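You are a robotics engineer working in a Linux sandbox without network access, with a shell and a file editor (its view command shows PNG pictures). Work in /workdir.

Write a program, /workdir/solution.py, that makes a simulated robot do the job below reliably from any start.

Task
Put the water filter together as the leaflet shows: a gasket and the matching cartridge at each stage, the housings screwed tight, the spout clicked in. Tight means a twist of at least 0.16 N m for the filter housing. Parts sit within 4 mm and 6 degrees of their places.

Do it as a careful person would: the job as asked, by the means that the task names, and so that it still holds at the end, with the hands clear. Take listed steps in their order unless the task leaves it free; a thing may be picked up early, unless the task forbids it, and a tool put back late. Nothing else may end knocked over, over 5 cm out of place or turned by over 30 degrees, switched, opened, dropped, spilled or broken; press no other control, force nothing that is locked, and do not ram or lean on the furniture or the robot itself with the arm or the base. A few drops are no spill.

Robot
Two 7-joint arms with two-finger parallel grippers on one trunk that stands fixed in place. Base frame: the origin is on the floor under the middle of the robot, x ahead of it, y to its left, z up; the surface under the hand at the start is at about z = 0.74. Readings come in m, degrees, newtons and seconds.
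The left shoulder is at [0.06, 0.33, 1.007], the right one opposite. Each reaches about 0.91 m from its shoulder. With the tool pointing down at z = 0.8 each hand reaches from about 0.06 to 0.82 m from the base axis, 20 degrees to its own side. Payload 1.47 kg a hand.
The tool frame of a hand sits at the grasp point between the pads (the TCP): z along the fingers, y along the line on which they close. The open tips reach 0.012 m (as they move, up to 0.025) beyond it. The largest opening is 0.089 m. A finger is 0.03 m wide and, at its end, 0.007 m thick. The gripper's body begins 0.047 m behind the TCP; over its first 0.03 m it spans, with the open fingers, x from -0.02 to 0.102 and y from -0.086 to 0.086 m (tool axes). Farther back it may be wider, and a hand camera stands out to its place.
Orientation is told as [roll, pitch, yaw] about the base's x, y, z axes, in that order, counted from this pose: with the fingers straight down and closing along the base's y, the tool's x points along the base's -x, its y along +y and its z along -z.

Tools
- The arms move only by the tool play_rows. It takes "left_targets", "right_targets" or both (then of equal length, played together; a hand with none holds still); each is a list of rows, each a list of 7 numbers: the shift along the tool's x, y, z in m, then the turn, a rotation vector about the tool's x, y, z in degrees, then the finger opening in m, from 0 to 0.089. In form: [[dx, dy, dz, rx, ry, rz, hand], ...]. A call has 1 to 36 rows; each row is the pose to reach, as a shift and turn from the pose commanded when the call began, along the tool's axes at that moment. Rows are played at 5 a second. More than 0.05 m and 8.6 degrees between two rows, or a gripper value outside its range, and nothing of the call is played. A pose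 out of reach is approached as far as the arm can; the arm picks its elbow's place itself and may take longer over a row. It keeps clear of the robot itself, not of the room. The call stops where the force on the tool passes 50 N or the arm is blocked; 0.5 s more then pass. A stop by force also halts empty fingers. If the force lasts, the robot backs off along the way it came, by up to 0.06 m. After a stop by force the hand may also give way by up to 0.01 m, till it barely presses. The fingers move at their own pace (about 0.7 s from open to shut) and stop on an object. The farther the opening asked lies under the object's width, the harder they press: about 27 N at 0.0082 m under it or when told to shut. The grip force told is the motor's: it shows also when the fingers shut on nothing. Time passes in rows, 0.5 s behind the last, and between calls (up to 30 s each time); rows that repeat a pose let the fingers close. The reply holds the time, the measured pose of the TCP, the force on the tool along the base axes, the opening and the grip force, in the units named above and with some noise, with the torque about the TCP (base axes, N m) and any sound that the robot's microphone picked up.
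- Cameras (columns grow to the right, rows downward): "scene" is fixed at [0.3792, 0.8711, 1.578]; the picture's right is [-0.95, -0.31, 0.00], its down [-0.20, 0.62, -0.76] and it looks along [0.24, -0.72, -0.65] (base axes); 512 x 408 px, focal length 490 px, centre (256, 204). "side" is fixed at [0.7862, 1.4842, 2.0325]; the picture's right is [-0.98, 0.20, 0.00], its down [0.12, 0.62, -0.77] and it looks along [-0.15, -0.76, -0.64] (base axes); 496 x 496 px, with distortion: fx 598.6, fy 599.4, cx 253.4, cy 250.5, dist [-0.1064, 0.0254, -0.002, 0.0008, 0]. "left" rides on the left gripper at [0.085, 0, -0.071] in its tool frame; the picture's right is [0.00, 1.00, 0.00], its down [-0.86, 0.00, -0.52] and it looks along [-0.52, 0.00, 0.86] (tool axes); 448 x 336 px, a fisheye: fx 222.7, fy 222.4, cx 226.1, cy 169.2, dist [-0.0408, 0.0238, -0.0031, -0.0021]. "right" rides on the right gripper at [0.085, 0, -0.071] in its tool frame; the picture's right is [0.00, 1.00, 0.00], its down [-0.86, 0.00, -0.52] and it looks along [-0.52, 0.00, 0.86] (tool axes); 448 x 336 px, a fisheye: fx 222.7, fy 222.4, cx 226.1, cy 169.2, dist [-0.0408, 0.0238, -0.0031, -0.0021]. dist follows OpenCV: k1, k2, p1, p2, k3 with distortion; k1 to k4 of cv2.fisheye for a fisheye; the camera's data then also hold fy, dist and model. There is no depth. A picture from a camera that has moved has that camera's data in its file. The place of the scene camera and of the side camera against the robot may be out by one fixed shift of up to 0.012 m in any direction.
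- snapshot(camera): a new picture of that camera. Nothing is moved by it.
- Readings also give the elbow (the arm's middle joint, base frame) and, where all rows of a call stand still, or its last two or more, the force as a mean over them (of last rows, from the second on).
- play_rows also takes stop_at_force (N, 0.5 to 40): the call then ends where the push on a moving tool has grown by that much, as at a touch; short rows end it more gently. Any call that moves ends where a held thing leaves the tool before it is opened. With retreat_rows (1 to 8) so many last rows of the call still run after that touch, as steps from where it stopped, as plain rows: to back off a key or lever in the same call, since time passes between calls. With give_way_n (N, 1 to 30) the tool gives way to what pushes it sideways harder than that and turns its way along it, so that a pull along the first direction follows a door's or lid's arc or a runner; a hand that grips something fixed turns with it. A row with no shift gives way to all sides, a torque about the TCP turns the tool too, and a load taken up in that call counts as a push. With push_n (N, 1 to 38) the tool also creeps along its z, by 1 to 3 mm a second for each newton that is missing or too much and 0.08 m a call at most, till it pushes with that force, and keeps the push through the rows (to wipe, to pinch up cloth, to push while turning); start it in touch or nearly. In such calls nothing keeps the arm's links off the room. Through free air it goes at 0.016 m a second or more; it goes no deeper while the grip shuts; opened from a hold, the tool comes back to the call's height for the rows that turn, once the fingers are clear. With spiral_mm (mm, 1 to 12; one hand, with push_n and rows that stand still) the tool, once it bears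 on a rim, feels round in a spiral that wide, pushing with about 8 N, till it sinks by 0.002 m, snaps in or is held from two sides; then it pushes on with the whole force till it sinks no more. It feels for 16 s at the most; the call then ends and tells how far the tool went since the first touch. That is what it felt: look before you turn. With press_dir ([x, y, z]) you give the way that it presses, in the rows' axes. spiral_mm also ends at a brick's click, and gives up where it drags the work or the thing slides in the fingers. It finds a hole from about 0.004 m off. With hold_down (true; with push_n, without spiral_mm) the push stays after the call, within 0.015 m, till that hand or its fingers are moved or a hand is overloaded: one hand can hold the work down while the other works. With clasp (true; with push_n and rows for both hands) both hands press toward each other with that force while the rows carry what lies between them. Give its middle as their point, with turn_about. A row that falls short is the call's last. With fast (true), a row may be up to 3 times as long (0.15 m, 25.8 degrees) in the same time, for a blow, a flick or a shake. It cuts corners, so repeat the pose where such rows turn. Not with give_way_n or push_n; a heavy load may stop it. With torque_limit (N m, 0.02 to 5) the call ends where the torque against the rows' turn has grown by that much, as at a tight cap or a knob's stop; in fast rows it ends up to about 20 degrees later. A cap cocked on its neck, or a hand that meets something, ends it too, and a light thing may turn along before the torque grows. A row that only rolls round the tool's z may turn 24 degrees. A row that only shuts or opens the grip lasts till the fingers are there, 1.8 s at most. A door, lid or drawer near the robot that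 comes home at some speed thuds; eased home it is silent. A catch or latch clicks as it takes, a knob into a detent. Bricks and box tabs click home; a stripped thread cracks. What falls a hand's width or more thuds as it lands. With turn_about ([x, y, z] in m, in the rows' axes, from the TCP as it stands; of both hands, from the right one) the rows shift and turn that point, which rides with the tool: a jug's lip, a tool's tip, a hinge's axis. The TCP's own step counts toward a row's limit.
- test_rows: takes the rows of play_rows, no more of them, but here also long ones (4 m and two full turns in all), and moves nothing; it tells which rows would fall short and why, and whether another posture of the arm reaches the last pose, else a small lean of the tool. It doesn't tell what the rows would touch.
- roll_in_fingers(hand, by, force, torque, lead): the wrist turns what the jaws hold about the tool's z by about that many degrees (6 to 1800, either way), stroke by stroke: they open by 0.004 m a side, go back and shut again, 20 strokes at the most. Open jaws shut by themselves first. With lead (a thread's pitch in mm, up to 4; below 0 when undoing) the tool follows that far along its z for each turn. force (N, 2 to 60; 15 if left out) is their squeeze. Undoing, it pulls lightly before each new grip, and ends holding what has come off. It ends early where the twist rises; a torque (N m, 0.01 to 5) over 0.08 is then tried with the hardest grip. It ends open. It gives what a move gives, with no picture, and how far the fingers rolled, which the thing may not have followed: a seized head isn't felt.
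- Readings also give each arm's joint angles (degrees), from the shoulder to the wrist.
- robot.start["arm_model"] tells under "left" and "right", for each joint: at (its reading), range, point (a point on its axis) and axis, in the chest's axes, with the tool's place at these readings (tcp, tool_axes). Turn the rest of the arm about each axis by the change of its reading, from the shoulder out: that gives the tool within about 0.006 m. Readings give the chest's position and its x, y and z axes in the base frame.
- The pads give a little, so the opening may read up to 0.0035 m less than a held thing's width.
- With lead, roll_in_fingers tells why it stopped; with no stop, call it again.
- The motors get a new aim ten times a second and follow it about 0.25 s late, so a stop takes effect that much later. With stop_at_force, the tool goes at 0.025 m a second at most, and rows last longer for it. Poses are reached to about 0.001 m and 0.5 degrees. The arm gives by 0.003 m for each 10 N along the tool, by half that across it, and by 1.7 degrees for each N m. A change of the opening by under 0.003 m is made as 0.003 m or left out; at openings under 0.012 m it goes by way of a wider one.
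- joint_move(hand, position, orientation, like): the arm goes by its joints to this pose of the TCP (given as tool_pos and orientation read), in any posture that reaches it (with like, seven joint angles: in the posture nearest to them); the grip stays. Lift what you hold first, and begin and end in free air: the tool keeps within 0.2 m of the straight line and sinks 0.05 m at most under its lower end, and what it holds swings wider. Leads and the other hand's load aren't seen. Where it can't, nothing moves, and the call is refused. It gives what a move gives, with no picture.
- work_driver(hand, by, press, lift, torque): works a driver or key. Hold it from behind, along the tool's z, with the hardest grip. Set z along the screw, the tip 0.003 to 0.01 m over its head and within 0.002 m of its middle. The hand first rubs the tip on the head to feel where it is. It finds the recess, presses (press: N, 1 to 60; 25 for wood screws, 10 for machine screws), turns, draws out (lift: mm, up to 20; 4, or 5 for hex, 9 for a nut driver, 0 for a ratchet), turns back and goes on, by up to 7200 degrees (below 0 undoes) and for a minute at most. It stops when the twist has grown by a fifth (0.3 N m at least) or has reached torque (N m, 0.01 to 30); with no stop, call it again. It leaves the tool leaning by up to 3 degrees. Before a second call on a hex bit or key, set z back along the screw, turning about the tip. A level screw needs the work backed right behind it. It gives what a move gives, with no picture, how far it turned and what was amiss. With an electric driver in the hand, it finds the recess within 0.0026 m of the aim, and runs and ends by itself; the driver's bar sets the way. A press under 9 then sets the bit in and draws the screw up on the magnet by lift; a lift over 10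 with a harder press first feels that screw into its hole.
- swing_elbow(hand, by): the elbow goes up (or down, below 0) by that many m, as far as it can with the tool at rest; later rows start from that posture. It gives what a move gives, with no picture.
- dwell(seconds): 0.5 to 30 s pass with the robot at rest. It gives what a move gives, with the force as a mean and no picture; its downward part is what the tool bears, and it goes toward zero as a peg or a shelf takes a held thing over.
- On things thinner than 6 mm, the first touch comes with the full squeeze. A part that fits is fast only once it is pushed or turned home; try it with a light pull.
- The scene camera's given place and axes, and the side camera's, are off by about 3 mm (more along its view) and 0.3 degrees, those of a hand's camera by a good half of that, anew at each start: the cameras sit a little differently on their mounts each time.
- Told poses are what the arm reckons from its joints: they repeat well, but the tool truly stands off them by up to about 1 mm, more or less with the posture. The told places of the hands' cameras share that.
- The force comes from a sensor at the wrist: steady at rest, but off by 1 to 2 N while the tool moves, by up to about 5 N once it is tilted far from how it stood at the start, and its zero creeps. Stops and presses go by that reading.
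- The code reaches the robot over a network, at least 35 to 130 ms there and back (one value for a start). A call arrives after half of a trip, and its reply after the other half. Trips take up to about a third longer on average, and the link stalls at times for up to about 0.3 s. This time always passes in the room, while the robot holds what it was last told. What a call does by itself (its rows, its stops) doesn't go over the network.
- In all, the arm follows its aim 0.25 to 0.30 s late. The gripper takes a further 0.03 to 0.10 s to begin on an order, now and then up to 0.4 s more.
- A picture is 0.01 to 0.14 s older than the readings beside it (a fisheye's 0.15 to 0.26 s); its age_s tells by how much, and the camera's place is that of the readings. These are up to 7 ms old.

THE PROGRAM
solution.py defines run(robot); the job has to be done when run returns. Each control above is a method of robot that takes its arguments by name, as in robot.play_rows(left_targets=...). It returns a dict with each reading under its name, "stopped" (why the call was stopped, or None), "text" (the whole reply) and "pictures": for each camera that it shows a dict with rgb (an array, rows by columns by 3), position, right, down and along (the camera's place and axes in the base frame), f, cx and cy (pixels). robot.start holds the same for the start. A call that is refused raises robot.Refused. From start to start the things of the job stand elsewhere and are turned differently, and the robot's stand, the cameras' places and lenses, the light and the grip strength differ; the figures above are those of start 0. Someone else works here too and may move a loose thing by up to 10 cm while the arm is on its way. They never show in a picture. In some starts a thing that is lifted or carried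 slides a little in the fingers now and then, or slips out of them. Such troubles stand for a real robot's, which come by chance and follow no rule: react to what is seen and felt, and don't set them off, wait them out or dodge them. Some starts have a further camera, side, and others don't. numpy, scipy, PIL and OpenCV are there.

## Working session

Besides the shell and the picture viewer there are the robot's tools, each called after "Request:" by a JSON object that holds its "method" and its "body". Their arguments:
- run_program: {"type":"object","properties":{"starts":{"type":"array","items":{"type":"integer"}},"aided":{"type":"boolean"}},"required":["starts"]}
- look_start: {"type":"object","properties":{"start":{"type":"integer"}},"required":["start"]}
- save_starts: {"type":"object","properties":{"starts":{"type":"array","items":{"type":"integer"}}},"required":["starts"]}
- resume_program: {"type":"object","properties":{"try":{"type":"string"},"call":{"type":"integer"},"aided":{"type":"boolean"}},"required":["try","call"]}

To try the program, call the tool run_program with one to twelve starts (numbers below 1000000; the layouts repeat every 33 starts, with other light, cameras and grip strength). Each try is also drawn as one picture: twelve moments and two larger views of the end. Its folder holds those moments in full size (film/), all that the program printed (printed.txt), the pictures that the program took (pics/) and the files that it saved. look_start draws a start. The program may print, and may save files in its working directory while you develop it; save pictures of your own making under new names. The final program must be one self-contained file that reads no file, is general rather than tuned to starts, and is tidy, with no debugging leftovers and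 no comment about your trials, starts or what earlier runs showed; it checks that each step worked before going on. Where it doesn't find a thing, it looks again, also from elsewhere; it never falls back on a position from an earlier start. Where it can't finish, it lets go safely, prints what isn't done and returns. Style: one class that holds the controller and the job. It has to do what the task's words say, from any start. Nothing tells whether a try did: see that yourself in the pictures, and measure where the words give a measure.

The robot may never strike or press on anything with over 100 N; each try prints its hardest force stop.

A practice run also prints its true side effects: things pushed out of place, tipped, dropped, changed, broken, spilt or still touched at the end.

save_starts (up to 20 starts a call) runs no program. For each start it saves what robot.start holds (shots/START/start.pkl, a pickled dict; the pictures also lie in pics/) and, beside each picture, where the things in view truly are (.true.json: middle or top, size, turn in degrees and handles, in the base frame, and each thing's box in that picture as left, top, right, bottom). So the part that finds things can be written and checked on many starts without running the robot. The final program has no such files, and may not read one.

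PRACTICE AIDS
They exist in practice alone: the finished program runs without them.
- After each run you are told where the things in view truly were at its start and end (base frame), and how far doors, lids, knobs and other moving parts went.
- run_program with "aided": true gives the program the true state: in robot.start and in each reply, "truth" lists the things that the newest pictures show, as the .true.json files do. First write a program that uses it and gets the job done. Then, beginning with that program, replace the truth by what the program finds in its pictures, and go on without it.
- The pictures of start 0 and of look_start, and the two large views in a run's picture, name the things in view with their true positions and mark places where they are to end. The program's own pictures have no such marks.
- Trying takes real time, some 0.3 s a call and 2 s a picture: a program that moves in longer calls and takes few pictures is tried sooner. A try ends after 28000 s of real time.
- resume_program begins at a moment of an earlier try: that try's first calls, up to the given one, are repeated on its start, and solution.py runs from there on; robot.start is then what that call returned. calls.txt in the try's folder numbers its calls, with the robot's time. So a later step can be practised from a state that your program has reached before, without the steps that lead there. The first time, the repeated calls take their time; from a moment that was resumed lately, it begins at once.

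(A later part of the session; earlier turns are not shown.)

View /workdir/runs/077_start410/film.png

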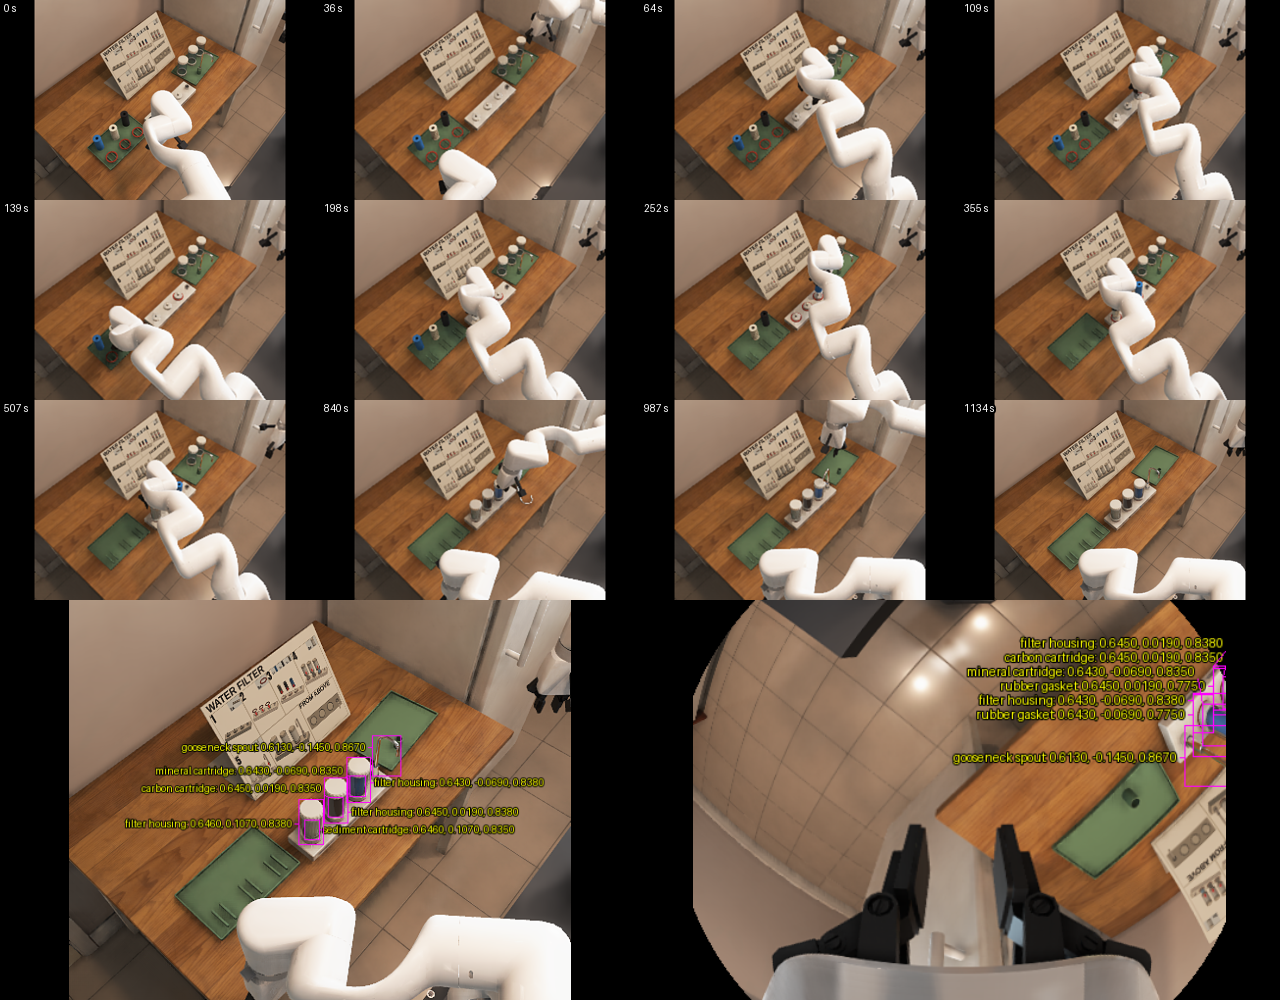

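```bash
cd /workdir; cmp solution.py runs/077_start417/solution.py && echo same; grep -c "^class " solution.py; grep -n "^import\|^from" solution.py; for d in runs/077_*; do echo $d $(grep -c roll_in_fingers $d/calls.txt) $(tail -n 1 $d/printed.txt); done
```

```text
same
1
6:from contextlib import suppress
7:from functools import cache
8:from itertools import product
9:from types import SimpleNamespace
11:import cv2
12:import numpy as np
13:from scipy.ndimage import gaussian_filter1d
14:from scipy.spatial.transform import Rotation
runs/077_start398 3 The water filter is put together.
runs/077_start407 3 The water filter is put together.
runs/077_start408 3 The water filter is put together.
runs/077_start409 3 The water filter is put together.
runs/077_start410 3 The water filter is put together.
runs/077_start411 3 The water filter is put together.
runs/077_start412 3 The water filter is put together.
runs/077_start413 3 The water filter is put together.
runs/077_start414 3 The water filter is put together.
runs/077_start415 3 The water filter is put together.
runs/077_start416 3 The water filter is put together.
runs/077_start417 3 The water filter is put together.
```

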